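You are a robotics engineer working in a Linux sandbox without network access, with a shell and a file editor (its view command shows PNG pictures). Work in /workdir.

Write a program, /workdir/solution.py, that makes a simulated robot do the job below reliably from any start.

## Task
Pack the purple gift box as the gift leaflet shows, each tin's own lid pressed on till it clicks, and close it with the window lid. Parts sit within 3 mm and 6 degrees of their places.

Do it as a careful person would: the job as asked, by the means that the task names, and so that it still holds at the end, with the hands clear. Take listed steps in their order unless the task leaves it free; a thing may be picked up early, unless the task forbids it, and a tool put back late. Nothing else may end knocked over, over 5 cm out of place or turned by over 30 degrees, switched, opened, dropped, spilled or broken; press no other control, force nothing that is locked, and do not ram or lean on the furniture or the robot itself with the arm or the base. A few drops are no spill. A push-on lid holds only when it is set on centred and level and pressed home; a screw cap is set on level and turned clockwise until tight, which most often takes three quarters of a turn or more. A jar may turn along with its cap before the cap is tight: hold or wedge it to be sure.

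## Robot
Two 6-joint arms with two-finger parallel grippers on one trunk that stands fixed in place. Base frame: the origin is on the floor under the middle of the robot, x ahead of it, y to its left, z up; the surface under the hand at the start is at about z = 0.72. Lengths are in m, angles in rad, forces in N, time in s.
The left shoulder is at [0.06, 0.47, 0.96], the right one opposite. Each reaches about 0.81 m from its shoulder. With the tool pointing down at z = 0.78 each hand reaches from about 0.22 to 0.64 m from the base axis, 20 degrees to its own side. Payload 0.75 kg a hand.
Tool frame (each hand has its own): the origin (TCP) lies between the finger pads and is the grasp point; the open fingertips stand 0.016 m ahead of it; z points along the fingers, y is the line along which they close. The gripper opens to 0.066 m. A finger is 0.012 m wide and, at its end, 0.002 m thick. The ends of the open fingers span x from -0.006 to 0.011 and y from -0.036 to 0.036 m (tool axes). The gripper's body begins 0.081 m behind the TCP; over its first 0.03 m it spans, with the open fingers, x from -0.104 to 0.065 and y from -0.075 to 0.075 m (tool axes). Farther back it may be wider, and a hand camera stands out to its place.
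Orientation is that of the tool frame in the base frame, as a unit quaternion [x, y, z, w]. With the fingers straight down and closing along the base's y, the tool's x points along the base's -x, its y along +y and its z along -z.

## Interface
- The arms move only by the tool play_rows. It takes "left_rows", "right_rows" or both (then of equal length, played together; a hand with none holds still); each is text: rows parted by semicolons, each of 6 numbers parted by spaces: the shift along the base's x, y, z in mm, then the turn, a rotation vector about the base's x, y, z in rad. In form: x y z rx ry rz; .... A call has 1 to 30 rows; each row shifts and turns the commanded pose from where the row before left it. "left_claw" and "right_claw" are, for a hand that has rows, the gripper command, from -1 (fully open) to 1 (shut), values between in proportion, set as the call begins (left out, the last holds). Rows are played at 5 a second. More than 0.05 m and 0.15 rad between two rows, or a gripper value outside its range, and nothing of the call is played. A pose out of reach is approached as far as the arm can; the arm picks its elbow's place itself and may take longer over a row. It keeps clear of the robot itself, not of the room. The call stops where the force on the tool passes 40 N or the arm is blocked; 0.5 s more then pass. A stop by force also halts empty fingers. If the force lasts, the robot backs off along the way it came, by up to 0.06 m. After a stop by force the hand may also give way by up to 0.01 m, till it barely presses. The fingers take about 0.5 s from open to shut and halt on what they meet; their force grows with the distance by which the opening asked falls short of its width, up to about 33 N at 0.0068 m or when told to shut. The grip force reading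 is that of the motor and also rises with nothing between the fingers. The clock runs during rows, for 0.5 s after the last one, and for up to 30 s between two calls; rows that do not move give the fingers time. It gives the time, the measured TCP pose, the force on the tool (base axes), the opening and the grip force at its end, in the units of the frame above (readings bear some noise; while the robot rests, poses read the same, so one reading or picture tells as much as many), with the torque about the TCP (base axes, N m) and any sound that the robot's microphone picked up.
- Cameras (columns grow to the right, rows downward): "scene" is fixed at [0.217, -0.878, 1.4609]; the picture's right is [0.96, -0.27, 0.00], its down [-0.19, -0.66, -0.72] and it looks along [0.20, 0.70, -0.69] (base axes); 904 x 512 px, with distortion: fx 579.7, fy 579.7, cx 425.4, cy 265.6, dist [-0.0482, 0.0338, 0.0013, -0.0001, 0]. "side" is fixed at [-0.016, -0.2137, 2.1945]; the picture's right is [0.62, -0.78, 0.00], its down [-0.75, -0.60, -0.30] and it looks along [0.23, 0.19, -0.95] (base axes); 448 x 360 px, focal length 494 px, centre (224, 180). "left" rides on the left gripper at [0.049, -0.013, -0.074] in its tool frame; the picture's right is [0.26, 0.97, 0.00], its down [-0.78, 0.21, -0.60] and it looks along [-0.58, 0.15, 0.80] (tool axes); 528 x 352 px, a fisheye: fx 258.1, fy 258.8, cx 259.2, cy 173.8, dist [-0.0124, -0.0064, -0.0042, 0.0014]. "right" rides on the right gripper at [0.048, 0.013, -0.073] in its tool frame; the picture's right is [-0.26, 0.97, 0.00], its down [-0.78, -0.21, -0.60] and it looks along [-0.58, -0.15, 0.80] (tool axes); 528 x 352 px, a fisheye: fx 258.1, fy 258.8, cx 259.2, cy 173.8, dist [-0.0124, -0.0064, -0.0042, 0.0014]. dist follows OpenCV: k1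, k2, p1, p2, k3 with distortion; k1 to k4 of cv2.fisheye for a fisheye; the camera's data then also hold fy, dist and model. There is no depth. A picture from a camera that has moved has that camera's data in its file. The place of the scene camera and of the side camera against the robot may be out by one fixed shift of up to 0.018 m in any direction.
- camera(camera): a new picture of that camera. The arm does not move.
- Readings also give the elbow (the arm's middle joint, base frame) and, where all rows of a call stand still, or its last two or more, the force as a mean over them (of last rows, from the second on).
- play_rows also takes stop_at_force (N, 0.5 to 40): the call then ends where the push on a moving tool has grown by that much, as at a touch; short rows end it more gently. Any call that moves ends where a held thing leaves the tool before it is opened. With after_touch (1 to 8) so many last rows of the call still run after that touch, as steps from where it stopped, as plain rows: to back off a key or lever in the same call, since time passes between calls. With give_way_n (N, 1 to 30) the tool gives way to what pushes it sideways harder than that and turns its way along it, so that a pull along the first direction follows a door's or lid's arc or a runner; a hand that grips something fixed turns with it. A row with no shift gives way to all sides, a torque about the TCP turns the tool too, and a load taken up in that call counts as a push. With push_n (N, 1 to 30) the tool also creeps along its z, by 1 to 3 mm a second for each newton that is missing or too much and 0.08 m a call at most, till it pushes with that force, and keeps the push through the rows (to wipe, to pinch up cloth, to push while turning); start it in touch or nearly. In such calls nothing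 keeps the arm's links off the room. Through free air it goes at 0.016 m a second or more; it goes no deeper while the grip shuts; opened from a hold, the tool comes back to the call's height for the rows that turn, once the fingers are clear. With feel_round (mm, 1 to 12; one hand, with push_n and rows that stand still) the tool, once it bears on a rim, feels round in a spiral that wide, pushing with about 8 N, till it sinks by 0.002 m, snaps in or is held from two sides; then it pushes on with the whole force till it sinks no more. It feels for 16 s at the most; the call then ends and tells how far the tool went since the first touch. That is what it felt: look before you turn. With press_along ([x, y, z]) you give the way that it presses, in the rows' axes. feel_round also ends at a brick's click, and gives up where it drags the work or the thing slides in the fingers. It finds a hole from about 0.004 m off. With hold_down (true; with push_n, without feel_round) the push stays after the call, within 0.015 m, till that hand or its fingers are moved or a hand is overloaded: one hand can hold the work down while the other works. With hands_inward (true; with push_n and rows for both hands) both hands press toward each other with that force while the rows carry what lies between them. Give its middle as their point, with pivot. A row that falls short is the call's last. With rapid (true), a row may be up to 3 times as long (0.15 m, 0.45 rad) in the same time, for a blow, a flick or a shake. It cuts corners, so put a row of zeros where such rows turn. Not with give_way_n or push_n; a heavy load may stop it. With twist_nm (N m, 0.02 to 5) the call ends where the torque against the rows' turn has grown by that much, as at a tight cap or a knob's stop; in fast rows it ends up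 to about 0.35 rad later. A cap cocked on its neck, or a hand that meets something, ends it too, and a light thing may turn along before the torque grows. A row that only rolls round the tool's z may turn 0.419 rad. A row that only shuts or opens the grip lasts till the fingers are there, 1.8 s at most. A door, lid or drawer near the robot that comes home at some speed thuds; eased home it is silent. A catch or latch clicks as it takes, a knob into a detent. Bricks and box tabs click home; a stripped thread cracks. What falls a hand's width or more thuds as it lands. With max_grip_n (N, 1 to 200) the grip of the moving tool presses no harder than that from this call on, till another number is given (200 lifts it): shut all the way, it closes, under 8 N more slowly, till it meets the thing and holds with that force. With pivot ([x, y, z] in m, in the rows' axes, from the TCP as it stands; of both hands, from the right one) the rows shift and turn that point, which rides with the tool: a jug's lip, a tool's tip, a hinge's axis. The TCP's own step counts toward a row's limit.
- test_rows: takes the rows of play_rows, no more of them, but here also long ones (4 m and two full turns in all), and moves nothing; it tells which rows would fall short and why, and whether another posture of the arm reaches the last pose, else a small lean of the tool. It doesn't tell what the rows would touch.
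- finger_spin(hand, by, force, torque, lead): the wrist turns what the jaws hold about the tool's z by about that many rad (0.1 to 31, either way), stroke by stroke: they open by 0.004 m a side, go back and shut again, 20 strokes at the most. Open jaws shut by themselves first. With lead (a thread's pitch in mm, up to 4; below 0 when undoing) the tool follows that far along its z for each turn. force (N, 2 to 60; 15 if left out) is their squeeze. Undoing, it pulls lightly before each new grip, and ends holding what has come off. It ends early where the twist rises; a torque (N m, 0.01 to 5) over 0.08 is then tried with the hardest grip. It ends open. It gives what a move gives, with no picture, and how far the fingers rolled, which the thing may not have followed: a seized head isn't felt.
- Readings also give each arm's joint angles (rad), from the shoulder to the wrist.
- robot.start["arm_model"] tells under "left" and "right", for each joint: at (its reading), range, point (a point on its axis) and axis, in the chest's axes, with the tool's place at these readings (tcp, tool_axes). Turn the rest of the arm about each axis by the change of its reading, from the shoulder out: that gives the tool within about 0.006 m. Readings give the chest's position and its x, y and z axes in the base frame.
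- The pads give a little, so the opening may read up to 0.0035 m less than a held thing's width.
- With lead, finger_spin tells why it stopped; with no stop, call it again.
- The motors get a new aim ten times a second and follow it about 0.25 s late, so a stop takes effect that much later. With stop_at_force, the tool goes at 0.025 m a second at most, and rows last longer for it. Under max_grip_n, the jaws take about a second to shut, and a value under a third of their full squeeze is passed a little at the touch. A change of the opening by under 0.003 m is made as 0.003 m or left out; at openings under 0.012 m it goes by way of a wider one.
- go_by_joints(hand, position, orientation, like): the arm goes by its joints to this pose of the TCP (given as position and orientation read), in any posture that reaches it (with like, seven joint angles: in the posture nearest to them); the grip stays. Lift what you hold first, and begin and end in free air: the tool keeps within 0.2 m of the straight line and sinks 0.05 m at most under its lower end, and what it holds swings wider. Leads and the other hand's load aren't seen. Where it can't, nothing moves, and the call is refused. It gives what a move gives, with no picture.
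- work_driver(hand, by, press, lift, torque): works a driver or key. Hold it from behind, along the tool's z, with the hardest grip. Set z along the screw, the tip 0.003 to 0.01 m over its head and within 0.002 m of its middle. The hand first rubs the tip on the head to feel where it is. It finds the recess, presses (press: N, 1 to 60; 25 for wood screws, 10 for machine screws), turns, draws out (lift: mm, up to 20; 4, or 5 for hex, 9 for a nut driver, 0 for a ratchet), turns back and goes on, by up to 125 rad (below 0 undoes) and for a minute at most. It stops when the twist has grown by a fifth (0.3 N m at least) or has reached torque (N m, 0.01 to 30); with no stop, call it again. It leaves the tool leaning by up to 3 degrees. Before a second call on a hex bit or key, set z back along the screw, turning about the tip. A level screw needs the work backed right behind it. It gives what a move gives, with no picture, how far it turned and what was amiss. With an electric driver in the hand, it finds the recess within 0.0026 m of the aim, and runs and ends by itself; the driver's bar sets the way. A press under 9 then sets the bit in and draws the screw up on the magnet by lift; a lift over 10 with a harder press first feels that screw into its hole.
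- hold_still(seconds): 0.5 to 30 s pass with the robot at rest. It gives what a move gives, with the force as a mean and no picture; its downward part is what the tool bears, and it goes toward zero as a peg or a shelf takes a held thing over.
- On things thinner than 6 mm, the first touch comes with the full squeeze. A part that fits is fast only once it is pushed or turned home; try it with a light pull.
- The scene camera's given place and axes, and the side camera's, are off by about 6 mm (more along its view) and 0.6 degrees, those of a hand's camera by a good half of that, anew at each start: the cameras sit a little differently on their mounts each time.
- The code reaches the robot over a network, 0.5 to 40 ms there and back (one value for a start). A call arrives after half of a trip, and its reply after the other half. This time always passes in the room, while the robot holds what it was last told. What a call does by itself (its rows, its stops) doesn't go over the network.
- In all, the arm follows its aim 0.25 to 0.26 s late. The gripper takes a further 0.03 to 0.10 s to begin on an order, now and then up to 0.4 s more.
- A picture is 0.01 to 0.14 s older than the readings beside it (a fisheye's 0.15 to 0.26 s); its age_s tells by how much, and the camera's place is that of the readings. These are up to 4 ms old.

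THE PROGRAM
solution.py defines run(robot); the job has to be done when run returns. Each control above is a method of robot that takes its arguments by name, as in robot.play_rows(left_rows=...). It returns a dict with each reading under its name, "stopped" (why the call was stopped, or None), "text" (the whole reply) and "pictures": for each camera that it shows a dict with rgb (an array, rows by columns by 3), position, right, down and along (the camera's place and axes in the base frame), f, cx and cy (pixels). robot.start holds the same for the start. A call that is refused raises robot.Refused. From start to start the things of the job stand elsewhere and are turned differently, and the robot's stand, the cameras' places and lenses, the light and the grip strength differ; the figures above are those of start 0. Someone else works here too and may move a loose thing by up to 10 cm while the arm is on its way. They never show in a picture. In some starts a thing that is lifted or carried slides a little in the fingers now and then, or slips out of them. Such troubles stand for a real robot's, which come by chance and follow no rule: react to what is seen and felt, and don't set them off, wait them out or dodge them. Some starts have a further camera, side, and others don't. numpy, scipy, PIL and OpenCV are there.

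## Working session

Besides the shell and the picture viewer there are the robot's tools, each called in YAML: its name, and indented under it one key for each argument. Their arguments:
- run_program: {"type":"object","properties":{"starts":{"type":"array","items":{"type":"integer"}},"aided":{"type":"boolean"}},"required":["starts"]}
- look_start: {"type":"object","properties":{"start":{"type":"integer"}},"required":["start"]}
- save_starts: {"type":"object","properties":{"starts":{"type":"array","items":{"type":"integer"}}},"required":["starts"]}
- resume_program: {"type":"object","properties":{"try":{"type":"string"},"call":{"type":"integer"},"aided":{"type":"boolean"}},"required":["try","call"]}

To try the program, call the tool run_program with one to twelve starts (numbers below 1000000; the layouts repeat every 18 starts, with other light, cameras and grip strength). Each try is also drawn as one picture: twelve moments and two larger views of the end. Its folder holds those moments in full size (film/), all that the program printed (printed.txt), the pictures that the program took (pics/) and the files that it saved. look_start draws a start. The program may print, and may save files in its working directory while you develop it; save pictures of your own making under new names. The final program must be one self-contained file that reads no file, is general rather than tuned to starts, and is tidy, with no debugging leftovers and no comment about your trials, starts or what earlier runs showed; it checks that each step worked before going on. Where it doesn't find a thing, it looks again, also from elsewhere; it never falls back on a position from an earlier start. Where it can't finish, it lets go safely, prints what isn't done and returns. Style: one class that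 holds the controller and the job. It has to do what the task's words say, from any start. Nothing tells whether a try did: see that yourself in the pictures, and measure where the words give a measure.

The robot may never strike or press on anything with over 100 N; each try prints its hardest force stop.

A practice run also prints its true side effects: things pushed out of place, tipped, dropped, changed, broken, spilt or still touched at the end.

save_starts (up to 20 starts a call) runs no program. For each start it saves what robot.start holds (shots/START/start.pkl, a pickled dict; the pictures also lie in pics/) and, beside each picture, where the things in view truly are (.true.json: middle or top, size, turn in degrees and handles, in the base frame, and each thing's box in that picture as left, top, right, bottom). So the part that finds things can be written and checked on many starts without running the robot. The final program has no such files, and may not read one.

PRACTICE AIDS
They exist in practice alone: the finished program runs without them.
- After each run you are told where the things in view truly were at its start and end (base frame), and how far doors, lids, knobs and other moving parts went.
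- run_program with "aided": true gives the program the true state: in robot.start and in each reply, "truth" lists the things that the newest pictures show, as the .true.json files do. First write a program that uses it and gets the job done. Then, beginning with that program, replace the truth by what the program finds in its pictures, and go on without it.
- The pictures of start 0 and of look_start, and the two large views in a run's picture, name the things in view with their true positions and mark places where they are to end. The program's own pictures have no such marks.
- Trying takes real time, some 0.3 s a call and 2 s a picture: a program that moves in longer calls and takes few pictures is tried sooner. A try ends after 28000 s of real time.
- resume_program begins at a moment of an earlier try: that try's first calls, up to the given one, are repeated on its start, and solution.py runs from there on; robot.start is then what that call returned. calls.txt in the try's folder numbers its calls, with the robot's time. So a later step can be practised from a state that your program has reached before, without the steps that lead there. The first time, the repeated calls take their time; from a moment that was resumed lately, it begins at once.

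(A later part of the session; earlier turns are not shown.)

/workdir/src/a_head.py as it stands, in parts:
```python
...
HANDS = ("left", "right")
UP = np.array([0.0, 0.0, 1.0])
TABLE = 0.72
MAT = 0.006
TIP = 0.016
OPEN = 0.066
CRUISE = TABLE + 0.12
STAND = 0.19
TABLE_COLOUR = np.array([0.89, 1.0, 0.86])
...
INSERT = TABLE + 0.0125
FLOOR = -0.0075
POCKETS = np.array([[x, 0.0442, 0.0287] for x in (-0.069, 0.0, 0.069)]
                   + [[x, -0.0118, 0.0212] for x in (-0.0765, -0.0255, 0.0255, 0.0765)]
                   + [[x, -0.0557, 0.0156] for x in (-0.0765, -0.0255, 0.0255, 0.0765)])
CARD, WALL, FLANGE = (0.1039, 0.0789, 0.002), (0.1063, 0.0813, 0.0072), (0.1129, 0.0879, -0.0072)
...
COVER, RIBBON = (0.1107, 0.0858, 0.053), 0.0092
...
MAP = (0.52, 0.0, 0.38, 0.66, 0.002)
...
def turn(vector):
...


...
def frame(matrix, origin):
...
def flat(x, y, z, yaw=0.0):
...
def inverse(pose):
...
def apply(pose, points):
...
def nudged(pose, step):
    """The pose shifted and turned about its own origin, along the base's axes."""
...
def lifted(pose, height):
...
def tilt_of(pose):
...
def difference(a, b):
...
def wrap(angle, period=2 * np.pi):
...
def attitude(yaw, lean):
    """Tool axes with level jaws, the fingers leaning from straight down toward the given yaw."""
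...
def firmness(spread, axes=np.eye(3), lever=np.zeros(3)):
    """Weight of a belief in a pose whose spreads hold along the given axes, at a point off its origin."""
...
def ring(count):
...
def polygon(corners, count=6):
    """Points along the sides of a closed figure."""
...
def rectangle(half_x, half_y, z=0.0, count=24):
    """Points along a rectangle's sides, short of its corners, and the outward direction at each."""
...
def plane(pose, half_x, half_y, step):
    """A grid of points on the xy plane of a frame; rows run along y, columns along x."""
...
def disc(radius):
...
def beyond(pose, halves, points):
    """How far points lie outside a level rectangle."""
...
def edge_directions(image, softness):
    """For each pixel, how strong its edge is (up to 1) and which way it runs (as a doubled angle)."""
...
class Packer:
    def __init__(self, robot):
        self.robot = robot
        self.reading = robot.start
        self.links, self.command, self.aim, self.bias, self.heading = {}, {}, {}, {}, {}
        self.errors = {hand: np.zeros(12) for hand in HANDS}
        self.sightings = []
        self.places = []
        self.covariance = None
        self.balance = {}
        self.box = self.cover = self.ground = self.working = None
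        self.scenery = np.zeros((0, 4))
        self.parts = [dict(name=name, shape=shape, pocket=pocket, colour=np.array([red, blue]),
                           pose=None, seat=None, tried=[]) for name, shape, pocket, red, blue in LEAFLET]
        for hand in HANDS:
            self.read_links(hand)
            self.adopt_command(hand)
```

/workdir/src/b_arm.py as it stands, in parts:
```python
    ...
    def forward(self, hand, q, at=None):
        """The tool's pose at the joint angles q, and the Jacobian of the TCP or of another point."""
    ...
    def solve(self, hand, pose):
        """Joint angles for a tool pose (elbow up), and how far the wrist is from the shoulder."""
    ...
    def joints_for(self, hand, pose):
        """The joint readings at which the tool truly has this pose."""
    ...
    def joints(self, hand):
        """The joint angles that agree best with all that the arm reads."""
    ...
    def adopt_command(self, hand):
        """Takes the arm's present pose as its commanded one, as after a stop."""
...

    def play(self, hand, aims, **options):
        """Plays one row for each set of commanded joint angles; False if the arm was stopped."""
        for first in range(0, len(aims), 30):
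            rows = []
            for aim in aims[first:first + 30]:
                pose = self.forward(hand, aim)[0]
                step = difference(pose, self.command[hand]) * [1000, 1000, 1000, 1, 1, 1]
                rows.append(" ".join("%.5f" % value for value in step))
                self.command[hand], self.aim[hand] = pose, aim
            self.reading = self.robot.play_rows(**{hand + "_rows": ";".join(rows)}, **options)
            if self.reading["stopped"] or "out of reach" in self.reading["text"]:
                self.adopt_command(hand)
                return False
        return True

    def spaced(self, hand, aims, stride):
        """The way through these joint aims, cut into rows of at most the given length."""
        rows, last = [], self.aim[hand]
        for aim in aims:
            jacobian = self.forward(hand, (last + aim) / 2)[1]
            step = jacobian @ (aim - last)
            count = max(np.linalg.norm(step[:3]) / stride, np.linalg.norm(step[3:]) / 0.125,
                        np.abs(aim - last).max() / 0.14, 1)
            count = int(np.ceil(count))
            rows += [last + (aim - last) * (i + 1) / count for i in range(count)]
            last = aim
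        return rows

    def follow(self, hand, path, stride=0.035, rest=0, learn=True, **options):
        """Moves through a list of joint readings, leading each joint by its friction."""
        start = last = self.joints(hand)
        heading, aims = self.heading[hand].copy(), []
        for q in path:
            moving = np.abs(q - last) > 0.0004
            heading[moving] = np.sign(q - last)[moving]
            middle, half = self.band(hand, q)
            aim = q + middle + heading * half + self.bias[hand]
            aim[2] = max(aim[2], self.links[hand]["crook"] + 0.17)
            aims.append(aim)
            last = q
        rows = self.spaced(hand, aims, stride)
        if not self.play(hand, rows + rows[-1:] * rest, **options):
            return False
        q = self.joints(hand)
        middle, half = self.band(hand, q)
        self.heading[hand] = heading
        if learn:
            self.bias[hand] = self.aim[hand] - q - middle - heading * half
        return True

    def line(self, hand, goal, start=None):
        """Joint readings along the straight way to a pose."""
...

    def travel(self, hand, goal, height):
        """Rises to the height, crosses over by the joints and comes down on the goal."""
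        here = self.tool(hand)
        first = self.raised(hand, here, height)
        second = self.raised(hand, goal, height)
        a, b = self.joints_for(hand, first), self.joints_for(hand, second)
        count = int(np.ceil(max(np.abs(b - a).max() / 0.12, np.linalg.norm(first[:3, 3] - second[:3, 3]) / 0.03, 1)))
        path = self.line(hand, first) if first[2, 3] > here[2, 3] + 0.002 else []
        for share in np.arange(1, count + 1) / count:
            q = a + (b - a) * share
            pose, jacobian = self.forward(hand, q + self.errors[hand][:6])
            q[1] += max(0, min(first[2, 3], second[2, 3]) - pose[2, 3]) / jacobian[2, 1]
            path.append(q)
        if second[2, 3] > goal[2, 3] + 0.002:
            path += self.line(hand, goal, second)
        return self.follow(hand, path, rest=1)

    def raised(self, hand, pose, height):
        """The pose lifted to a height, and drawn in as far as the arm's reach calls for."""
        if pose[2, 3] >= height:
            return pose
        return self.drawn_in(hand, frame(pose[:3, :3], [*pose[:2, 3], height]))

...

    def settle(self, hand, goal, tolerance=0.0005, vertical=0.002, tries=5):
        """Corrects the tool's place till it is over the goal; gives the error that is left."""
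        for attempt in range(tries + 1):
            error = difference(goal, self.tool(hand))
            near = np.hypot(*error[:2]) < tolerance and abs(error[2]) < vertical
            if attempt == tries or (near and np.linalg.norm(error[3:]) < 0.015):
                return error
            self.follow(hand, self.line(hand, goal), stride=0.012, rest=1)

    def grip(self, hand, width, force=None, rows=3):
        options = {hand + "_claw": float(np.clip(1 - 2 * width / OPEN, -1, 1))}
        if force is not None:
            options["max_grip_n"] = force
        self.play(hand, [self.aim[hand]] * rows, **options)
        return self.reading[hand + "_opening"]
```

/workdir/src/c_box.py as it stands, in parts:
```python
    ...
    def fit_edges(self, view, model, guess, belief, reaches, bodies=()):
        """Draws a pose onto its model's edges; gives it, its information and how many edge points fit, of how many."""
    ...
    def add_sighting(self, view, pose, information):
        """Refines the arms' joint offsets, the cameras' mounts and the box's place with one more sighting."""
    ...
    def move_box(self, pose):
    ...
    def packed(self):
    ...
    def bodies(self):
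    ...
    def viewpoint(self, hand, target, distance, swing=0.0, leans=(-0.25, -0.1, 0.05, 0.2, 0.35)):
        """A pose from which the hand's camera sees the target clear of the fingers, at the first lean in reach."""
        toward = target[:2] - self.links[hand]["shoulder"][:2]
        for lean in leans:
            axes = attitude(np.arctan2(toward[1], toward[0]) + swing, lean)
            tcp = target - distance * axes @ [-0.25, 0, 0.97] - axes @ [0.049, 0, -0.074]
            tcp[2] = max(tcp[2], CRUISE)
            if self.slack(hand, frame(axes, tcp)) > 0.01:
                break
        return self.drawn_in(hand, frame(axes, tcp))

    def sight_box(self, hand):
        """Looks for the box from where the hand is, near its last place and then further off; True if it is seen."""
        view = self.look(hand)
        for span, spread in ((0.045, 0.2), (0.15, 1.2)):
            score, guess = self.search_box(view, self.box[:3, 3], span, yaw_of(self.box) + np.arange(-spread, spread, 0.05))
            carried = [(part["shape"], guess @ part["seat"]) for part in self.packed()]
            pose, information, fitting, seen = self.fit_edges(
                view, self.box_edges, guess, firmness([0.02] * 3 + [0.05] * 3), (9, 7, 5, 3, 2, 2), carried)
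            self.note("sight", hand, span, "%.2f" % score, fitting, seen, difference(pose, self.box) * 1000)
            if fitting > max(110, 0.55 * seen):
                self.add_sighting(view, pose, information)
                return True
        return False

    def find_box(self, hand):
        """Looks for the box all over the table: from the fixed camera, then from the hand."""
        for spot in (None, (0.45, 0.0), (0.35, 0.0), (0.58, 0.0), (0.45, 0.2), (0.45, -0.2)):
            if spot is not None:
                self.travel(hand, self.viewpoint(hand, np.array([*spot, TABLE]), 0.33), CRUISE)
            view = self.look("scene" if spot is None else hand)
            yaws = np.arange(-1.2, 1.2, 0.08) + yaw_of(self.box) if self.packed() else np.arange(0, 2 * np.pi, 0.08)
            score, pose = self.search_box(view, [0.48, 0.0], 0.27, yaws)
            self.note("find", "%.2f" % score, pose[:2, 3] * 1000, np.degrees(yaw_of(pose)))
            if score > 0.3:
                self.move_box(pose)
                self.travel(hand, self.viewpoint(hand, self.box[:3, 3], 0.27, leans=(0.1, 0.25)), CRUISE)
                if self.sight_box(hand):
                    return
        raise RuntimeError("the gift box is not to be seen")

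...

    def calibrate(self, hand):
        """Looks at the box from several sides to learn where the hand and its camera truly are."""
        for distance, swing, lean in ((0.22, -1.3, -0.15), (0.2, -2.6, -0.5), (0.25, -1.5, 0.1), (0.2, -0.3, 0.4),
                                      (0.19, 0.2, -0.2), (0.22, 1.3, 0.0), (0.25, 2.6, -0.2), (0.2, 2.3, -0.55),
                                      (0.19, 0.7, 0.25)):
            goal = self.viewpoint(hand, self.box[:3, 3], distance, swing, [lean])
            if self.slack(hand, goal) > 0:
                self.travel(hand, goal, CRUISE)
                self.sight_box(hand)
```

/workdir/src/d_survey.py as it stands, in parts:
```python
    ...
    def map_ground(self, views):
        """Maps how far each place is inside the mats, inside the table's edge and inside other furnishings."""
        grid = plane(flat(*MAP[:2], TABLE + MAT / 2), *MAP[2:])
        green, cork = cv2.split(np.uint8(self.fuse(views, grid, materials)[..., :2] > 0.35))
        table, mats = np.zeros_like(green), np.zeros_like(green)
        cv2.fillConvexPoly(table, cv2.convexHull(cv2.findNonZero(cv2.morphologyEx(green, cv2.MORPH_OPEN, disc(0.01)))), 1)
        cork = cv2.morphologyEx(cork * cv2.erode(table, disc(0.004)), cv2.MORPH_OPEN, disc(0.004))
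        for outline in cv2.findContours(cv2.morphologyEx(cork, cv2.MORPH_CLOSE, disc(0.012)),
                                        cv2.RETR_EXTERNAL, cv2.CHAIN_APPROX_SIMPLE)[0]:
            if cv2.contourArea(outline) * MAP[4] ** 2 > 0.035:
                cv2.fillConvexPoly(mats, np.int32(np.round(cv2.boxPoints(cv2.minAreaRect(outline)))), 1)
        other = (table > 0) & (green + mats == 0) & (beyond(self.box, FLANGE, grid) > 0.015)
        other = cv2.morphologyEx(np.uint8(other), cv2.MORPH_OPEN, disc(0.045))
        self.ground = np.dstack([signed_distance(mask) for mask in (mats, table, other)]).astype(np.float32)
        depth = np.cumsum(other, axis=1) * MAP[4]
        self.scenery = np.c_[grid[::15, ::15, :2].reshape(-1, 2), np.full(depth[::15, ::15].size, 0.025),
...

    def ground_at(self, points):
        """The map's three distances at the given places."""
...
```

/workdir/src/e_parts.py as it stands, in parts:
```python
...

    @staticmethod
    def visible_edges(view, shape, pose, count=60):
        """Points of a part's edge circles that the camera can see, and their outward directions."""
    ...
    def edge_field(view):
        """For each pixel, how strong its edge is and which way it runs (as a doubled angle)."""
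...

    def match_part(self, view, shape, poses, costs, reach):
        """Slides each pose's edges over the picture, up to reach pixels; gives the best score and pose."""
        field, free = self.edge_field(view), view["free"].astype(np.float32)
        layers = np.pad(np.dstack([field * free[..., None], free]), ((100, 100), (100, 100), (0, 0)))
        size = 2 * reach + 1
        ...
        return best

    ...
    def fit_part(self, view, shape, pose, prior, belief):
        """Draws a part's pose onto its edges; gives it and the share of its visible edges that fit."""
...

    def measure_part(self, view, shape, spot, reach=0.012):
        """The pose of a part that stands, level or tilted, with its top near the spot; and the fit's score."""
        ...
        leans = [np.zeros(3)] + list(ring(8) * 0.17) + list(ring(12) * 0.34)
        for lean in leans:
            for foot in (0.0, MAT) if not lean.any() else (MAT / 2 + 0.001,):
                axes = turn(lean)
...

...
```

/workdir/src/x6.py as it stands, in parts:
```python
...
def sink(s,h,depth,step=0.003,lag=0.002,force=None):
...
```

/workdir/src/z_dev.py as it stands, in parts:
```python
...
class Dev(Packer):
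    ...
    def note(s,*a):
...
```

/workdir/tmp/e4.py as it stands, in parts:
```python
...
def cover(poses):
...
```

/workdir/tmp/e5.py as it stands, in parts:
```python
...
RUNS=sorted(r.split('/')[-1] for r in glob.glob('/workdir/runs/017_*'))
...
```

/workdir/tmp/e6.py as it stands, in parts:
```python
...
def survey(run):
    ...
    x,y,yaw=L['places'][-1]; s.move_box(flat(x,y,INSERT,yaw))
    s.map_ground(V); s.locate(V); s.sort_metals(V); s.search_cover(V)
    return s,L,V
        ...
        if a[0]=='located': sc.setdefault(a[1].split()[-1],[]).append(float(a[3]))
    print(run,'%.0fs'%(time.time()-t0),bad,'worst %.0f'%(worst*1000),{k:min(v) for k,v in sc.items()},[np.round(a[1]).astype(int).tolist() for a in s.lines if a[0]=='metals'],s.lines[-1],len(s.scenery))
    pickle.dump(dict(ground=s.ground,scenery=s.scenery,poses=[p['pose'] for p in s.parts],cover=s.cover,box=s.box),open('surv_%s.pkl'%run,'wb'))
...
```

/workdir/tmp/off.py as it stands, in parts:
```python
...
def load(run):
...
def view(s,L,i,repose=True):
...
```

View /workdir/tmp/a.png

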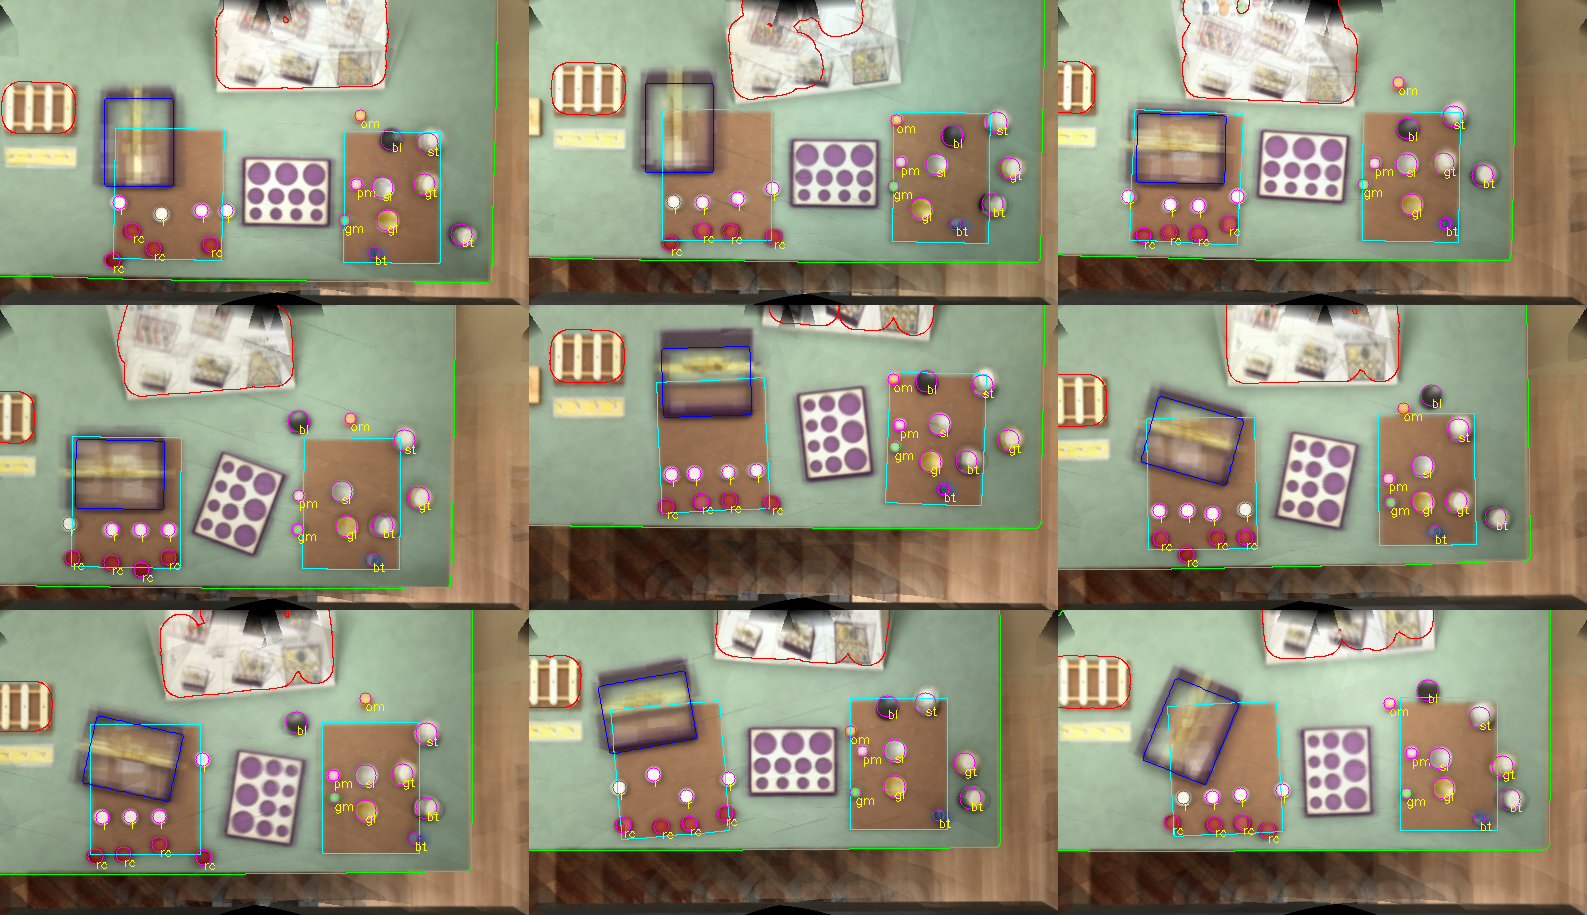

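```bash
cd /workdir && python3 - <<'EOF'
def sub(p,a,b):
    t=open(p).read(); assert t.count(a)==1,(p,a,t.count(a)); open(p,'w').write(t.replace(a,b))
def cut(p,a,b,new):
    t=open(p).read(); i=t.index(a); j=t.index(b,i) if b else len(t); open(p,'w').write(t[:i]+new+t[j:])
p='src/d_survey.py'
sub(p,'''        cv2.fillConvexPoly(table, cv2.convexHull(cv2.findNonZero(cv2.morphologyEx(green, cv2.MORPH_OPEN, disc(0.01)))), 1)
''','''        green = cv2.morphologyEx(green, cv2.MORPH_OPEN, disc(0.012))
        cv2.fillConvexPoly(table, cv2.convexHull(cv2.findNonZero(green)), 1)
''')
sub(p,'''        other = (table > 0) & (green + mats == 0) & (beyond(self.box, FLANGE, grid) > 0.015)
        other = cv2.morphologyEx(np.uint8(other), cv2.MORPH_OPEN, disc(0.045))
''','''        apart = (beyond(self.box, FLANGE, grid) > 0.015) & (beyond(self.cover, COVER, grid) > 0.025)
        other = cv2.morphologyEx(np.uint8((table > 0) & (green + mats == 0) & apart), cv2.MORPH_OPEN, disc(0.045))
        other = cv2.morphologyEx(cv2.dilate(other, disc(0.004)), cv2.MORPH_CLOSE, disc(0.03))
''')
p='src/b_arm.py'
cut(p,'    def play(','    def spaced(','''    def play(self, hand, aims, **options):
        """Plays one row for each set of commanded joint angles."""
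        for first in range(0, len(aims), 30):
            rows = []
            for aim in aims[first:first + 30]:
                pose = self.forward(hand, aim)[0]
                step = difference(pose, self.command[hand]) * [1000, 1000, 1000, 1, 1, 1]
                rows.append(" ".join("%.5f" % value for value in step))
                self.command[hand], self.aim[hand] = pose, aim
            self.reading = self.robot.play_rows(**{hand + "_rows": ";".join(rows)}, **options)
            self.clicks += "snap" in str(self.reading.get("heard"))
            if self.reading["stopped"] or "out of reach" in self.reading["text"]:
                self.adopt_command(hand)
                raise RuntimeError("the %s arm stopped: %s" % (hand, self.reading["stopped"] or "out of reach"))

''')
sub(p,'''        if not self.play(hand, rows + rows[-1:] * rest, **options):
            return False
''','''        self.play(hand, rows + rows[-1:] * rest, **options)
''')
sub(p,'''heading * half
        return True
''','''heading * half
''')
sub(p,"        start = last = self.joints(hand)\n","        last = self.joints(hand)\n")
cut(p,'    def travel(','    def raised(','''    def move(self, hand, goal, stride=0.015, learn=True):
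        self.follow(hand, self.line(hand, goal), stride, 1, learn)

    def travel(self, hand, goal, hang=TIP):
        """Rises over what is in the way of all that hangs below the tool, crosses by the joints and comes down."""
        here = self.tool(hand)
        height = self.skyline(hand, here, goal) + hang + 0.02
        first, second = self.raised(hand, here, height), self.raised(hand, goal, height)
        a, b = self.joints_for(hand, first), self.joints_for(hand, second)
        count = int(np.ceil(max(np.abs(b - a).max() / 0.12, np.linalg.norm(first[:3, 3] - second[:3, 3]) / 0.03, 1)))
        path = self.line(hand, first) if first[2, 3] > here[2, 3] + 0.002 else []
        for share in np.arange(1, count + 1) / count:
            q = a + (b - a) * share
            for _ in range(2):
                pose = self.forward(hand, q + self.errors[hand][:6])[0]
                if pose[2, 3] < min(first[2, 3], second[2, 3]) - 0.002:
                    q = self.joints_for(hand, self.raised(hand, pose, min(first[2, 3], second[2, 3])))
            path.append(q)
        if second[2, 3] > goal[2, 3] + 0.002:
            path += self.line(hand, goal, second)
        self.follow(hand, path, rest=1)

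    def skyline(self, hand, start, goal):
        """The height of the tallest thing near the way between two poses."""
        if self.ground is None:
            return CRUISE - TIP
        a, b = self.solve(hand, start)[0], self.solve(hand, goal)[0]
        way = np.array([self.forward(hand, q)[0][:2, 3] for q in np.linspace(a, b, 12)])
        things = self.obstacles(scenery=False)
        gaps = np.linalg.norm(things[:, None, :2] - way, axis=2).min(1) - things[:, 2]
        return things[gaps < 0.07, 3].max(initial=TABLE + 0.015)

    def home(self, hand):
        return frame(attitude(0, 0), self.links[hand]["shoulder"] + [0.27, 0, 0.02])

    def use(self, hand):
        """Parks the other arm so that this one has the table to itself."""
        if self.working not in (None, hand):
            self.rise(self.working, CRUISE + 0.04)
            self.travel(self.working, self.home(self.working))
        self.working = hand

    def rise(self, hand, height):
        if self.tool(hand)[2, 3] < height - 0.005:
            self.move(hand, self.raised(hand, self.tool(hand), height), 0.025)

    def distance(self, hand, points):
        """How far places are from the arm's shoulder, seen from above."""
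        return np.linalg.norm(np.asarray(points)[..., :2] - self.links[hand]["shoulder"][:2], axis=-1)

    def bearing(self, hand, point):
        x, y = point[:2] - self.links[hand]["shoulder"][:2]
        return np.arctan2(y, x)

''')
cut(p,'    def settle(','    def grip(','''    def sink(self, hand, depth):
        """Lowers the tool step by step till it meets something; gives how far it went."""
        start = self.tool(hand)
        lead = self.aim[hand] - self.joints_for(hand, start)
        for drop in np.arange(0.003, depth + 0.002, 0.003):
            self.play(hand, [self.joints_for(hand, lifted(start, -drop)) + lead] * 2)
            gone = start[2, 3] - self.tool(hand)[2, 3]
            self.note("   sink %.0f: %.1f" % (drop * 1000, gone * 1000), self.reading[hand + "_force"])
            if gone < drop - 0.002:
                break
        return gone

''')
sub(p,"    def grip(self, hand, width, force=None, rows=3):\n        options = {hand + \"_claw\": float(np.clip(1 - 2 * width / OPEN, -1, 1))}\n        if force is not None:\n            options[\"max_grip_n\"] = force\n        self.play(hand, [self.aim[hand]] * rows, **options)\n",
"    def grip(self, hand, width, force=200, rows=3):\n        \"\"\"Opens or shuts the fingers; gives the opening that they come to.\"\"\"\n        claw = {hand + \"_claw\": float(np.clip(1 - 2 * width / OPEN, -1, 1))}\n        self.play(hand, [self.aim[hand]] * rows, max_grip_n=force, **claw)\n")
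sub('src/a_head.py',"        self.scenery =","        self.clicks = 0\n        self.scenery =")
p='src/c_box.py'
t=open(p).read().replace("), CRUISE)\n","))\n").replace("goal, CRUISE)","goal)").replace("tcp[2] = max(tcp[2]))","tcp[2] = max(tcp[2], CRUISE)"); open(p,'w').write(t)
sub(p,'''        toward = target[:2] - self.links[hand]["shoulder"][:2]
        for lean in leans:
            axes = attitude(np.arctan2(toward[1], toward[0]) + swing, lean)''','''        for lean in leans:
            axes = attitude(self.bearing(hand, target) + swing, lean)''')
sub(p,'''                self.add_sighting(view, pose, information)
                return True''','''                if self.ground is None:
                    self.add_sighting(view, pose, information)
                else:
                    self.move_box(pose)
                return True''')
sub(p,'''    def calibrate(self, hand):''','''    def refit_box(self, view, *held):
        """Measures the box in a close picture; gives its pose as this camera has it, or None if it has moved."""
        belief = firmness([0.005, 0.005, 0.001, 0.004, 0.004, 0.02])
        pose, _, fitting, seen = self.fit_edges(view, self.box_edges, self.box, belief, (7, 5, 3, 2, 2),
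                                                self.bodies() + list(held))
        self.note("  box", fitting, seen, difference(pose, self.box) * 1000)
        if fitting < max(25, 0.45 * seen):
            return None
        self.move_box(pose)
        return pose

    def calibrate(self, hand):''')
p='src/e_parts.py'
cut(p,'    @staticmethod\n    def edge_field','    def match_part','')
sub(p,'''        field, free = self.edge_field(view), view["free"].astype(np.float32)
''','''        field, free = edge_directions(cv2.GaussianBlur(view["smooth"], (0, 0), 0.6), 14), view["free"].astype(np.float32)
''')
cut(p,'    def measure_part(',None,'''    def stances(self, shape, spot):
        """The ways in which a part may stand at a spot: height of its foot, its tilt, and how unlikely that is."""
        tilts = list(ring(8) * 0.17) + list(ring(12) * 0.32)
        if beyond(self.box, WALL, spot) < 0:
            level = [(INSERT + FLOOR + shape.rise, np.zeros(3), 0.0), (INSERT + shape.rise * 1.4, np.zeros(3), 0.03)]
            return level + [(INSERT + FLOOR / 2 + shape.rise * 1.3, tilt, 0.03) for tilt in tilts]
        off_mat, east, north = -self.ground_at(spot + 0.004 * np.array([[0, 0, 0], [1, 0, 0], [0, 1, 0]]))[:, 0]
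        ways = [(TABLE + MAT, np.zeros(3), np.clip(20 * (off_mat - 0.003), 0, 0.2)),
                (TABLE, np.zeros(3), np.clip(20 * (shape.radius - 0.004 - off_mat), 0, 0.2))]
        if -0.006 < off_mat < shape.radius + 0.004:
            downhill = np.arctan2(north - off_mat, east - off_mat)
            for out in np.clip(off_mat + np.array([-0.004, 0, 0.004]), 0, shape.radius):
                angle = np.arcsin(MAT / (shape.radius + out))
                ways += [(TABLE + shape.radius * np.sin(angle), angle * turn([0, 0, downhill + swing])[:, 1],
                          0.06 * abs(swing)) for swing in (0, -0.4, 0.4, -0.8, 0.8)]
        return ways

    def measure_part(self, view, shape, spot, reach):
        """The pose of a part that stands, level or tilted, near the spot; and how well it fits."""
        ways = self.stances(shape, spot)
        poses = [frame(turn(tilt), [*spot[:2], foot]) for foot, tilt, _ in ways]
        distance = np.linalg.norm(view["pose"][:3, 3] - apply(poses[0], shape.height * UP))
        score, pose = self.match_part(view, shape, poses, [way[2] for way in ways], int(reach / distance * view["f"]))
        lean = 0.05 if tilt_of(pose) > 0.01 else 0.004
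        belief = firmness([0.01, 0.01, 0.0007, lean, lean, 0.001], lever=shape.height * pose[:3, 2])
        return self.fit_part(view, shape, pose, pose, belief)[0], score

    def measure_held(self, view, shape, held, slip=1.0):
        """A held part's pose in the tool's frame, allowing for so much of a slip; and how well it fits."""
        tool = view["tool"]
        pinch = np.array([0, 0, TIP - 0.005])
        poses, costs = [], []
        for drop in (0.0, 0.003, 0.006, -0.003):
            for swing in (0.0, -0.08, 0.08, -0.17, 0.17, -0.3, 0.3):
                slipped = frame(turn([0, swing, 0]), pinch + drop * UP) @ frame(np.eye(3), -pinch)
                poses.append(tool @ slipped @ held)
                costs.append((0.3 * abs(swing) + 15 * abs(drop)) / slip)
        score, pose = self.match_part(view, shape, poses, costs, 9)
        belief = firmness([0.003, 0.0007, 0.001, 0.01, 0.025, 0.01], tool[:3, :3], apply(tool, pinch) - pose[:3, 3])
        return inverse(tool) @ self.fit_part(view, shape, pose, pose, belief)[0], score
''')
EOF
grep -n CRUISE src/c_box.py
cat > src/f_plan.py <<'EOF'
    # ---------------------------------------------------------------- planning

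    @staticmethod
    def hull(width):
        """Points on the outside of the fingers, and of the camera and the gripper's body (tool axes)."""
        finger = [[x * (0.006 + 0.15 * back), side * (width / 2 + y * (0.002 + 0.5 * back)), TIP - back]
                  for back in (0, 0.004, 0.008, 0.014, 0.022, 0.034, 0.05)
                  for x in (-1, 0, 1) for y in (0, 1) for side in (-1, 1)]
        body = [[x, y, -0.079] for x in np.linspace(-0.104, 0.066, 7) for y in np.linspace(-0.075, 0.075, 6)]
        camera = [[x, y, -0.066] for x in (0.035, 0.066) for y in (-0.03, 0, 0.03)]
        return np.array(finger), np.array(body + camera)

    def obstacles(self, but=(), walls=True, scenery=True):
        """What stands about, as upright cylinders: x, y, radius, top."""
        rows = [[*apply(part["pose"], part["shape"].height / 2 * UP)[:2], part["shape"].radius,
                 apply(part["pose"], part["shape"].height * UP)[2]]
                for part in self.parts if part["pose"] is not None and not any(part is other for other in but)]
        corners = np.array([[-1, -1, 0], [1, -1, 0], [1, 1, 0], [-1, 1, 0]])
        if walls:
            rows += [[x, y, 0.002, z + WALL[2]] for x, y, z in apply(self.box, polygon(corners * WALL, 30))]
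        if self.cover is not None:
            rows += [[x, y, 0.01, z] for x, y, z in apply(self.cover, polygon(corners * (np.array(COVER) - 0.008), 10))]
            rows += [[x, y, 0.015, z + 0.022] for x, y, z in apply(self.cover, [[x, 0, 0] for x in (-0.03, 0, 0.03)])]
        return np.array(rows + (list(self.scenery) if scenery else [])).reshape(-1, 4)

    def hindrance(self, hand, tool, hull, obstacles):
        """How awkward a pose is, by reach and by what the hand comes near; above 1 it won't do."""
        slack = min(self.slack(hand, tool), self.slack(hand, lifted(tool, 0.03)))
        if slack < 0:
            return 3.0 - slack
        fingers, body = (apply(tool, points) for points in hull)
        cost = 0.6 * max(0, 1 - slack / 0.03) ** 2 + max(0, (STAND + 0.01 - body[:, 0].min()) / 0.03) ** 2
        distances = np.linalg.norm(obstacles[:, :2] - tool[:2, 3], axis=1) - obstacles[:, 2]
        for points, room, span in ((fingers, 0.004, 0.09), (body, 0.015, 0.18)):
            near = obstacles[(distances < span) & (obstacles[:, 3] > points[:, 2].min() - room)]
            beside = np.linalg.norm(points[:, None, :2] - near[:, :2], axis=2) - near[:, 2]
            gap = np.maximum(beside, points[:, None, 2] - near[:, 3]).min(initial=room)
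            cost += 0.8 * (1 - gap / room) ** 2
        return cost

    @staticmethod
    def gape(shape):
        return min(OPEN, 2 * shape.radius + 0.014)

    @staticmethod
    def grasp_pose(shape, pose, yaw, lean):
        """The tool's pose with its fingertips on a part."""
        axes = turn(np.cross(UP, pose[:3, 2])) @ attitude(yaw, lean)
        pinch = apply(pose, (shape.tips + 0.005 + 0.003 * abs(lean)) * UP)
        return frame(axes, pinch - (TIP - 0.005) * axes[:, 2])

    def stack(self, part):
        """A part together with the packed one that it goes into or onto."""
        return [part] + [other for other in self.packed() if other["pocket"] == part["pocket"] and other is not part]

    def seat_for(self, part):
        """Where a part belongs (box frame), and how far it sinks from the rim to get there."""
        for base in self.stack(part)[1:]:
            return lifted(base["seat"], part["shape"].rise), base["shape"].height - part["shape"].rise
        return flat(*POCKETS[part["pocket"], :2], FLOOR), -FLOOR

    def best_grasp(self, hand, part, pose, lean, width):
        """The least awkward way to have the fingers on a part at this pose and lean: cost and yaw."""
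        obstacles, hull, options = self.obstacles(self.stack(part)), self.hull(width), []
        for swing in np.arange(-13, 14) * 0.2:
            yaw = self.bearing(hand, pose[:3, 3]) + swing
            cost = self.hindrance(hand, self.grasp_pose(part["shape"], pose, yaw, lean), hull, obstacles)
            again = sum(abs(wrap(yaw - tried)) < 0.5 for tried in part["tried"])
            options.append((cost + 0.04 * abs(swing) + 0.1 * again, yaw))
        return min(options)

    def plan_move(self, hand, part, source, target, leans):
        """Cost, hand, yaw and lean of the best grasp that takes a part from one pose to another."""
        shape, options = part["shape"], [(9.0, hand, 0.0, 0.0)]
        for lean in leans:
            if self.distance(hand, [source[:3, 3], target[:3, 3]]).max() < 0.605 + 0.2 * abs(lean):
                taking, yaw = self.best_grasp(hand, part, source, lean, self.gape(shape))
                leaving = self.best_grasp(hand, part, target, lean, 2 * shape.radius + 0.005)[0]
                options.append((max(taking, leaving) + 0.3 * min(taking, leaving) + 0.6 * abs(lean), hand, yaw, lean))
        return min(options)

    def strain(self, hand, points):
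        """A rough cost of working at these places: nothing when near, 1 at the end of the arm's reach."""
        far = np.maximum(self.distance(hand, points) - 0.56, 0) / 0.1
        return np.minimum(far ** 2, 9) + (np.maximum(STAND + 0.09 - np.asarray(points)[..., 0], 0) / 0.04) ** 2

    def free_spots(self, part, hands):
        """Flat and empty places to put a part down, those that suit the hands best first."""
        shape = part["shape"]
        spots = plane(flat(*MAP[:2], TABLE), *MAP[2:4], 0.015).reshape(-1, 3)
        mat, table, other = self.ground_at(spots).T
        things = self.obstacles([part], scenery=False)
        room = np.linalg.norm(spots[:, None, :2] - things[:, :2], axis=2) - things[:, 2] - shape.radius
        room = (room - 0.5 * (things[:, 3] - TABLE)).min(1)
        good = (np.abs(mat) > shape.radius + 0.007) & (table > shape.radius + 0.012) & (other < -0.1) & (room > 0.006)
        for pose in [self.box] + ([] if self.cover is None else [self.cover]):
            good &= beyond(pose, FLANGE, spots) > 0
        costs = sum(self.strain(hand, spots) for hand in hands) + 10 * np.maximum(0.03 - room, 0)
        costs += 0.5 * np.linalg.norm(spots - self.box[:3, 3], axis=1)
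        chosen = []
        for spot in (spots + np.outer(mat > 0, MAT * UP))[good][np.argsort(costs[good])]:
            if len(chosen) < 3 and all(np.linalg.norm(spot - other) > 0.04 for other in chosen):
                chosen.append(spot)
        return [flat(*spot) for spot in chosen]

    def plan_part(self, part):
        """The next leg of a part's way into the box: hand, yaw, lean and, unless it goes straight there, a spot."""
        source, target = part["pose"], self.box @ self.seat_for(part)[0]
        options = [self.plan_move(hand, part, source, target, LEANS) + (None,) for hand in HANDS]
        if min(option[0] for option in options) > 0.7:
            first = min(HANDS, key=lambda hand: self.distance(hand, source[:3, 3]))
            for second in HANDS:
                for spot in self.free_spots(part, (first, second)) if self.strain(second, target[:3, 3]) < 2 else ():
                    there = self.plan_move(first, part, source, spot, LEANS + (0.55, 0.7))
                    onward = self.plan_move(second, part, spot, target, LEANS)[0]
                    options.append((0.4 + 0.5 * there[0] + onward,) + there[1:] + (spot,))
        best = min(options, key=lambda option: option[0])
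        self.note("plan", part["name"], "%.2f" % best[0], best[1], "yaw %.2f lean %.2f" % best[2:4],
                  None if best[4] is None else best[4][:3, 3] * 1000, [round(option[0], 2) for option in options])
        if best[0] > 3:
            raise RuntimeError("the %s is out of reach" % part["name"])
        return best[1:]

    def plan_release(self, hand, part, held, target):
        """Cost and pose of the held part at the target, turned about its axis as suits the hand best."""
        obstacles, hull, options = self.obstacles(self.stack(part)), self.hull(2 * part["shape"].radius + 0.005), []
        for spin in np.arange(48) * np.pi / 24:
            pose = target @ flat(0, 0, 0, spin)
            tool = pose @ inverse(held)
            cost = self.hindrance(hand, tool, hull, obstacles)
            options.append((cost + 0.04 * abs(self.solve(hand, tool)[0][5]), pose))
        return min(options, key=lambda option: option[0])

    @staticmethod
    def knot_grasp(flip, lean):
        """The tool's pose on the knot of the bow, in the window lid's frame."""
        axes = attitude(flip, lean)
        return frame(axes, 0.01 * UP - (TIP - 0.006) * axes[:, 2])

    def knot_cost(self, hand, cover, lean):
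        """Cost and side of holding the window lid at a pose, leaning along its ribbon."""
        options = []
        for flip in (0, np.pi):
            tool = cover @ self.knot_grasp(flip, lean)
            slack = min(self.slack(hand, tool), self.slack(hand, lifted(tool, 0.04)))
            options.append((min(3, max(0, 1 - slack / 0.015) ** 2 * 0.6) + 3 * (slack < 0), flip))
        return min(options)

    def station_cost(self, box):
        """How hard the rest of the job is with the box at this pose; the step at hand counts most."""
        loose = [part for part in self.parts if part["seat"] is None and part["pose"] is not None]
        sides = [min(HANDS, key=lambda hand: self.distance(hand, part["pose"][:3, 3])) for part in loose]
        pockets = apply(box, POCKETS * [1, 1, 0])
        strains = {hand: self.strain(hand, pockets) for hand in HANDS}
        cost = 0.0
        for part, side in zip(loose, sides):
            effort = min(strains[hand][part["pocket"]] + 0.8 * (hand != side) for hand in HANDS)
            cost += effort * (1.0 if side == sides[0] else 0.4)
        hand = min(HANDS, key=lambda hand: self.distance(hand, self.cover[:3, 3]))
        closed = box @ flat(0, 0, FLANGE[2] + COVER[2])
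        closing = min(self.knot_cost(hand, closed, lean)[0] + 2.5 * lean for lean in KNOT_LEANS)
        return cost + closing * (0.5 if loose else 2.0)

    def way_is_free(self, goal):
        """Whether the box can slide to a pose, past the mats and the parts and short of the table's edge."""
        outline = np.r_[rectangle(*FLANGE[:2], count=8)[0], [[x * FLANGE[0], y * FLANGE[1], 0] for x in (-1, 1) for y in (-1, 1)]]
        things = self.obstacles(self.packed(), walls=False)
        step, margins = difference(goal, self.box), []
        for share in np.linspace(0, 1, 6):
            pose = nudged(self.box, step * share)
            mat, table, _ = self.ground_at(apply(pose, outline)).T
            gap = (beyond(pose, FLANGE, things[:, :3]) - things[:, 2]).min(initial=1)
            margins.append([-mat.max() - 0.007, table.min() + 0.012, gap - 0.012])
        return (np.array(margins) >= np.minimum(margins[0], 0) - 0.0005).all()

    def plan_station(self):
        """A place to slide the box to, if that makes the rest of the job enough easier."""
        present = self.station_cost(self.box)
        if present < 1.0:
            return None
        options = []
        for x in np.arange(-0.2, 0.061, 0.01):
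            for y in np.arange(-0.1, 0.101, 0.01):
                for yaw in (0, -0.12, 0.12, -0.25, 0.25, -0.4, 0.4):
                    goal = nudged(self.box, np.array([x, y, 0, 0, 0, yaw]))
                    if self.ground_at(apply(goal, rectangle(*WALL[:2], count=2)[0]))[:, 0].max() < 0 and self.way_is_free(goal):
                        options.append((self.station_cost(goal) + 0.9 + 3 * np.hypot(x, y) + abs(yaw), len(options), goal))
        cost, _, goal = min(options, default=(present, 0, None))
        self.note("station %.2f -> %.2f of %d" % (present, cost, len(options)))
        return goal if cost < present else None

    def plan_pinch(self, goal):
        """The hand and its pose, in the box's frame, for pinching the wall and sliding the box to the goal."""
        obstacles, hull, options = self.obstacles(walls=False), self.hull(0.018), []
        ahead = self.obstacles(self.packed(), walls=False)
        for point, outward in zip(*rectangle(0.1053, 0.0803, 0.002, 15)):
            if abs(point[0]) > 0.092 and abs(point[1]) > 0.068:
                continue
            for side in (np.pi / 2, -np.pi / 2):
                for lean in (0, 0.2, 0.4):
                    axes = attitude(np.arctan2(outward[1], outward[0]) + side, lean)
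                    pinch = frame(axes, point + 0.007 * np.sin(lean) * UP - TIP * axes[:, 2])
                    lever = np.abs(np.cross(apply(self.box, point) - self.box[:3, 3], goal[:3, 3] - self.box[:3, 3])[2])
                    for hand in HANDS:
                        cost = max(self.hindrance(hand, self.box @ pinch, hull, obstacles),
                                   self.hindrance(hand, goal @ pinch, hull, ahead))
                        options.append((cost + lean + 20 * lever + 0.1 * (hand != self.working), len(options), hand, pinch))
        cost, _, hand, pinch = min(options)
        self.note("pinch %.2f" % cost, hand, pinch[:3, 3] * 1000, difference(goal, self.box) * 1000)
        if cost > 2:
            raise RuntimeError("the box can't be taken hold of")
        return hand, pinch
EOF
sed -i 's/^STAND = 0.19/STAND = 0.19\nLEANS, KNOT_LEANS = (0.0, 0.15, -0.15, 0.3, -0.3, 0.42), (0.0, 0.15, 0.3, 0.42, 0.52, 0.62, 0.7)/' src/a_head.py
sed -i 's/s.map_ground(V); s.locate(V); s.sort_metals(V); s.search_cover(V)/s.search_cover(V); s.map_ground(V); s.locate(V); s.sort_metals(V)/; s/,s.lines\[-1\],len/,len/' tmp/e6.py
cat > tmp/e7.py <<'EOF'
from off import *
from e5 import RUNS
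import time
np.set_printoptions(precision=0)
def state(run):
    s,L=load(run); S=pickle.load(open('surv_%s.pkl'%run,'rb')); s.ground,s.scenery,s.cover,s.box=S['ground'],S['scenery'],S['cover'],S['box']
    for p,P in zip(s.parts,S['poses']): p['pose']=P
    return s
if __name__=='__main__':
 for run in [r for r in RUNS[int(sys.argv[1])::2] if len(sys.argv)<3 or r[-2:] in sys.argv[2]]:
    s=state(run); out=[]; t0=time.time(); s.lines=[]; s.note=lambda *a:s.lines.append(a)
    def station():
        g=s.plan_station()
        if g is not None:
            h,_=s.plan_pinch(g); out.append('[%s %s %s]'%(s.lines[-2][0][8:],s.lines[-1][0],(difference(g,s.box)*1000)[[0,1,5]])); s.move_box(g)
    for i,p in enumerate(s.parts):
        if i in(0,8): station()
        for leg in range(4):
            h,yaw,lean,spot=s.plan_part(p); out.append('%s%s:%s/%.0f%s'%(p['name'].split()[-1][:2],h[0].upper(),s.lines[-1][2][:-1],lean*10,'' if spot is None else '>'))
            if spot is None: p['seat']=s.seat_for(p)[0]; s.move_box(s.box); break
            p['pose']=spot
    station(); closed=s.box@flat(0,0,FLANGE[2]+COVER[2])
    out.append('cover '+str(min((round(max(s.knot_cost('left',s.cover,l)[0],s.knot_cost('left',closed,l)[0])+l,2),l) for l in KNOT_LEANS)))
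    print(run,'%.0fs'%(time.time()-t0),' '.join(out))
EOF
cd tmp; export OMP_NUM_THREADS=1; (python3 e6.py 0 |cut -c1-40; python3 e7.py 0) > o1.txt 2>&1 & (python3 e6.py 1|cut -c1-40; python3 e7.py 1) > o2.txt 2>&1; wait; cat o1.txt o2.txt
```

```text
224:            tcp[2] = max(tcp[2], CRUISE)
017_start18 9s [] worst 9 {'refill': 0.7
017_start23 10s [] worst 12 {'refill': 0
017_start25 9s [] worst 10 {'refill': 0.
017_start28 9s [] worst 10 {'refill': 0.
017_start32 9s [] worst 5 {'refill': 0.7
017_start18 3s [4.71 -> 2.96 of 116 pinch 0.23 [-100.   10. -250.]] cuL:0.0/0 cuL:0.0/0 cuL:0.1/2 cuL:0.6/-3 reL:0.0/0 reL:0.0/0 reL:0.1/2 reL:0.2/4 meR:0.0/0 meR:0.0/0 meR:0.2/-3 tuR:0.2/-3 tiR:0.1/2 tiR:0.0/-2 tiR:0.0/0 liR:0.1/0 liR:0.0/0 liR:0.0/0 cover (np.float64(0.0), 0.0)
017_start23 6s [5.18 -> 2.36 of 257 pinch 0.39 [-150.  -10.    0.]] cuL:0.0/0 cuL:0.0/0 cuL:0.0/0 cuL:0.0/0 reL:0.0/0 reL:0.0/0 reL:0.0/0 reL:0.0/0 meR:0.7/3> meL:0.2/3 meR:0.2/2 meR:0.8/7> meR:0.0/0 tuR:0.0/0 tiR:0.4/4 tiR:0.1/2 tiR:0.0/0 liR:0.3/4 liR:0.0/2 liR:0.0/0 cover (np.float64(0.0), 0.0)
017_start25 14s [20.54 -> 11.03 of 827 pinch 0.10 [-130.  -30. -120.]] cuL:0.5/2> cuR:0.0/2 cuR:0.2/3 cuL:0.5/0> cuR:0.0/2 cuL:0.5/0> cuR:0.1/2 reL:0.5/0> reR:0.0/2 reL:0.5/0> reR:0.0/2 reL:0.5/2> reR:0.0/2 reL:0.5/0> reR:0.1/2 meR:0.1/3 meR:0.1/2 meR:0.7/7> meR:0.0/0 tuR:0.0/0 tiR:0.0/0 tiR:0.0/0 tiR:0.2/4 liR:0.0/0 liR:0.6/6> liR:0.0/0 liR:0.0/0 [12.00 -> 3.97 of 271 pinch 0.98 [  10.   90. -120.]] cover (np.float64(6.0), 0.0)
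017_start28 7s [5.29 -> 2.25 of 498 pinch 0.23 [-80.  10. 120.]] cuL:0.0/0 cuL:0.1/-2 cuL:0.1/-2 cuL:0.2/3 reL:0.0/0 reL:0.0/0 reL:0.1/0 reL:0.2/3 [1.48 -> 1.41 of 325 pinch 0.10 [  0. -40.   0.]] meR:0.0/0 meR:0.0/0 meR:0.5/4 tuR:0.0/0 tiR:0.0/0 tiR:0.0/0 tiR:0.1/2 liR:0.0/0 liR:0.7/7> liR:0.0/0 liR:0.1/2 cover (np.float64(0.02), 0.0)
017_start32 7s [14.99 -> 4.17 of 537 pinch 0.12 [ -90.   20. -120.]] cuL:0.3/4 cuL:0.2/3 cuL:0.0/2 cuL:0.0/0 reL:0.3/4 reL:0.2/3 reL:0.0/2 reL:0.0/0 meR:0.6/4 meR:0.2/4 meR:0.7/7> meL:0.0/0 tuR:0.1/2 tiR:0.0/2 tiR:0.0/0 tiR:0.0/2 liR:0.0/2 liR:0.6/6> liR:0.0/0 liR:0.0/0 cover (np.float64(0.16), 0.15)
017_start21 9s [] worst 8 {'refill': 0.6
017_start24 10s [] worst 11 {'refill': 0
017_start26 9s [] worst 11 {'refill': 0.
017_start30 9s [] worst 8 {'refill': 0.7
017_start21 5s [9.42 -> 5.34 of 127 pinch 0.37 [-140.   -0.    0.]] cuL:0.0/0 cuR:0.0/2 cuL:0.4/4 cuL:0.6/0> cuR:0.2/3 reL:0.0/0 reL:0.2/3 reL:0.3/4 reR:0.3/4 meR:0.0/0 meR:0.0/0 meR:0.1/2 tuR:0.0/0 tiR:0.0/0 tiR:0.0/0 tiR:0.0/0 liR:0.0/0 liR:0.0/0 liR:0.0/0 cover (np.float64(0.3), 0.3)
017_start24 7s cuL:0.2/-3 cuL:0.0/0 cuL:0.1/-2 cuL:0.2/-3 reL:0.1/2 reL:0.0/0 reL:0.0/0 reL:0.0/0 [4.14 -> 3.65 of 426 pinch 0.10 [-60. -30. 400.]] meR:0.6/6> meL:0.0/0 meL:0.2/3 meR:0.1/3 tuR:0.4/4 tiR:0.1/2 tiR:0.0/0 tiR:0.0/0 liR:0.1/2 liR:0.6/6> liR:0.0/0 liR:0.0/0 cover (np.float64(0.0), 0.0)
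017_start26 5s [5.33 -> 2.06 of 816 pinch 0.20 [-110.  -20.  250.]] cuL:0.1/2 cuL:0.1/-2 cuL:0.1/-2 cuL:0.0/0 reL:0.1/2 reL:0.0/0 reL:0.0/0 reL:0.0/0 meR:0.3/4 meR:0.2/3 meR:0.2/4 tuR:0.0/0 tiR:0.0/0 tiR:0.0/0 tiR:0.0/0 liR:0.0/0 liR:0.3/4 liR:0.0/0 cover (np.float64(0.0), 0.0)
017_start30 5s [10.51 -> 3.05 of 252 pinch 0.26 [-140.   10.    0.]] cuL:0.0/0 cuL:0.0/0 cuL:0.1/2 cuL:0.2/3 reL:0.0/0 reL:0.0/0 reL:0.0/2 reL:0.1/3 meR:0.2/3 meR:0.1/2 meR:0.2/3 tuR:0.0/0 tiR:0.5/4 tiR:0.1/2 tiR:0.1/3 liR:0.4/4 liR:0.2/4 liR:0.0/0 cover (np.float64(0.23), 0.15)
```

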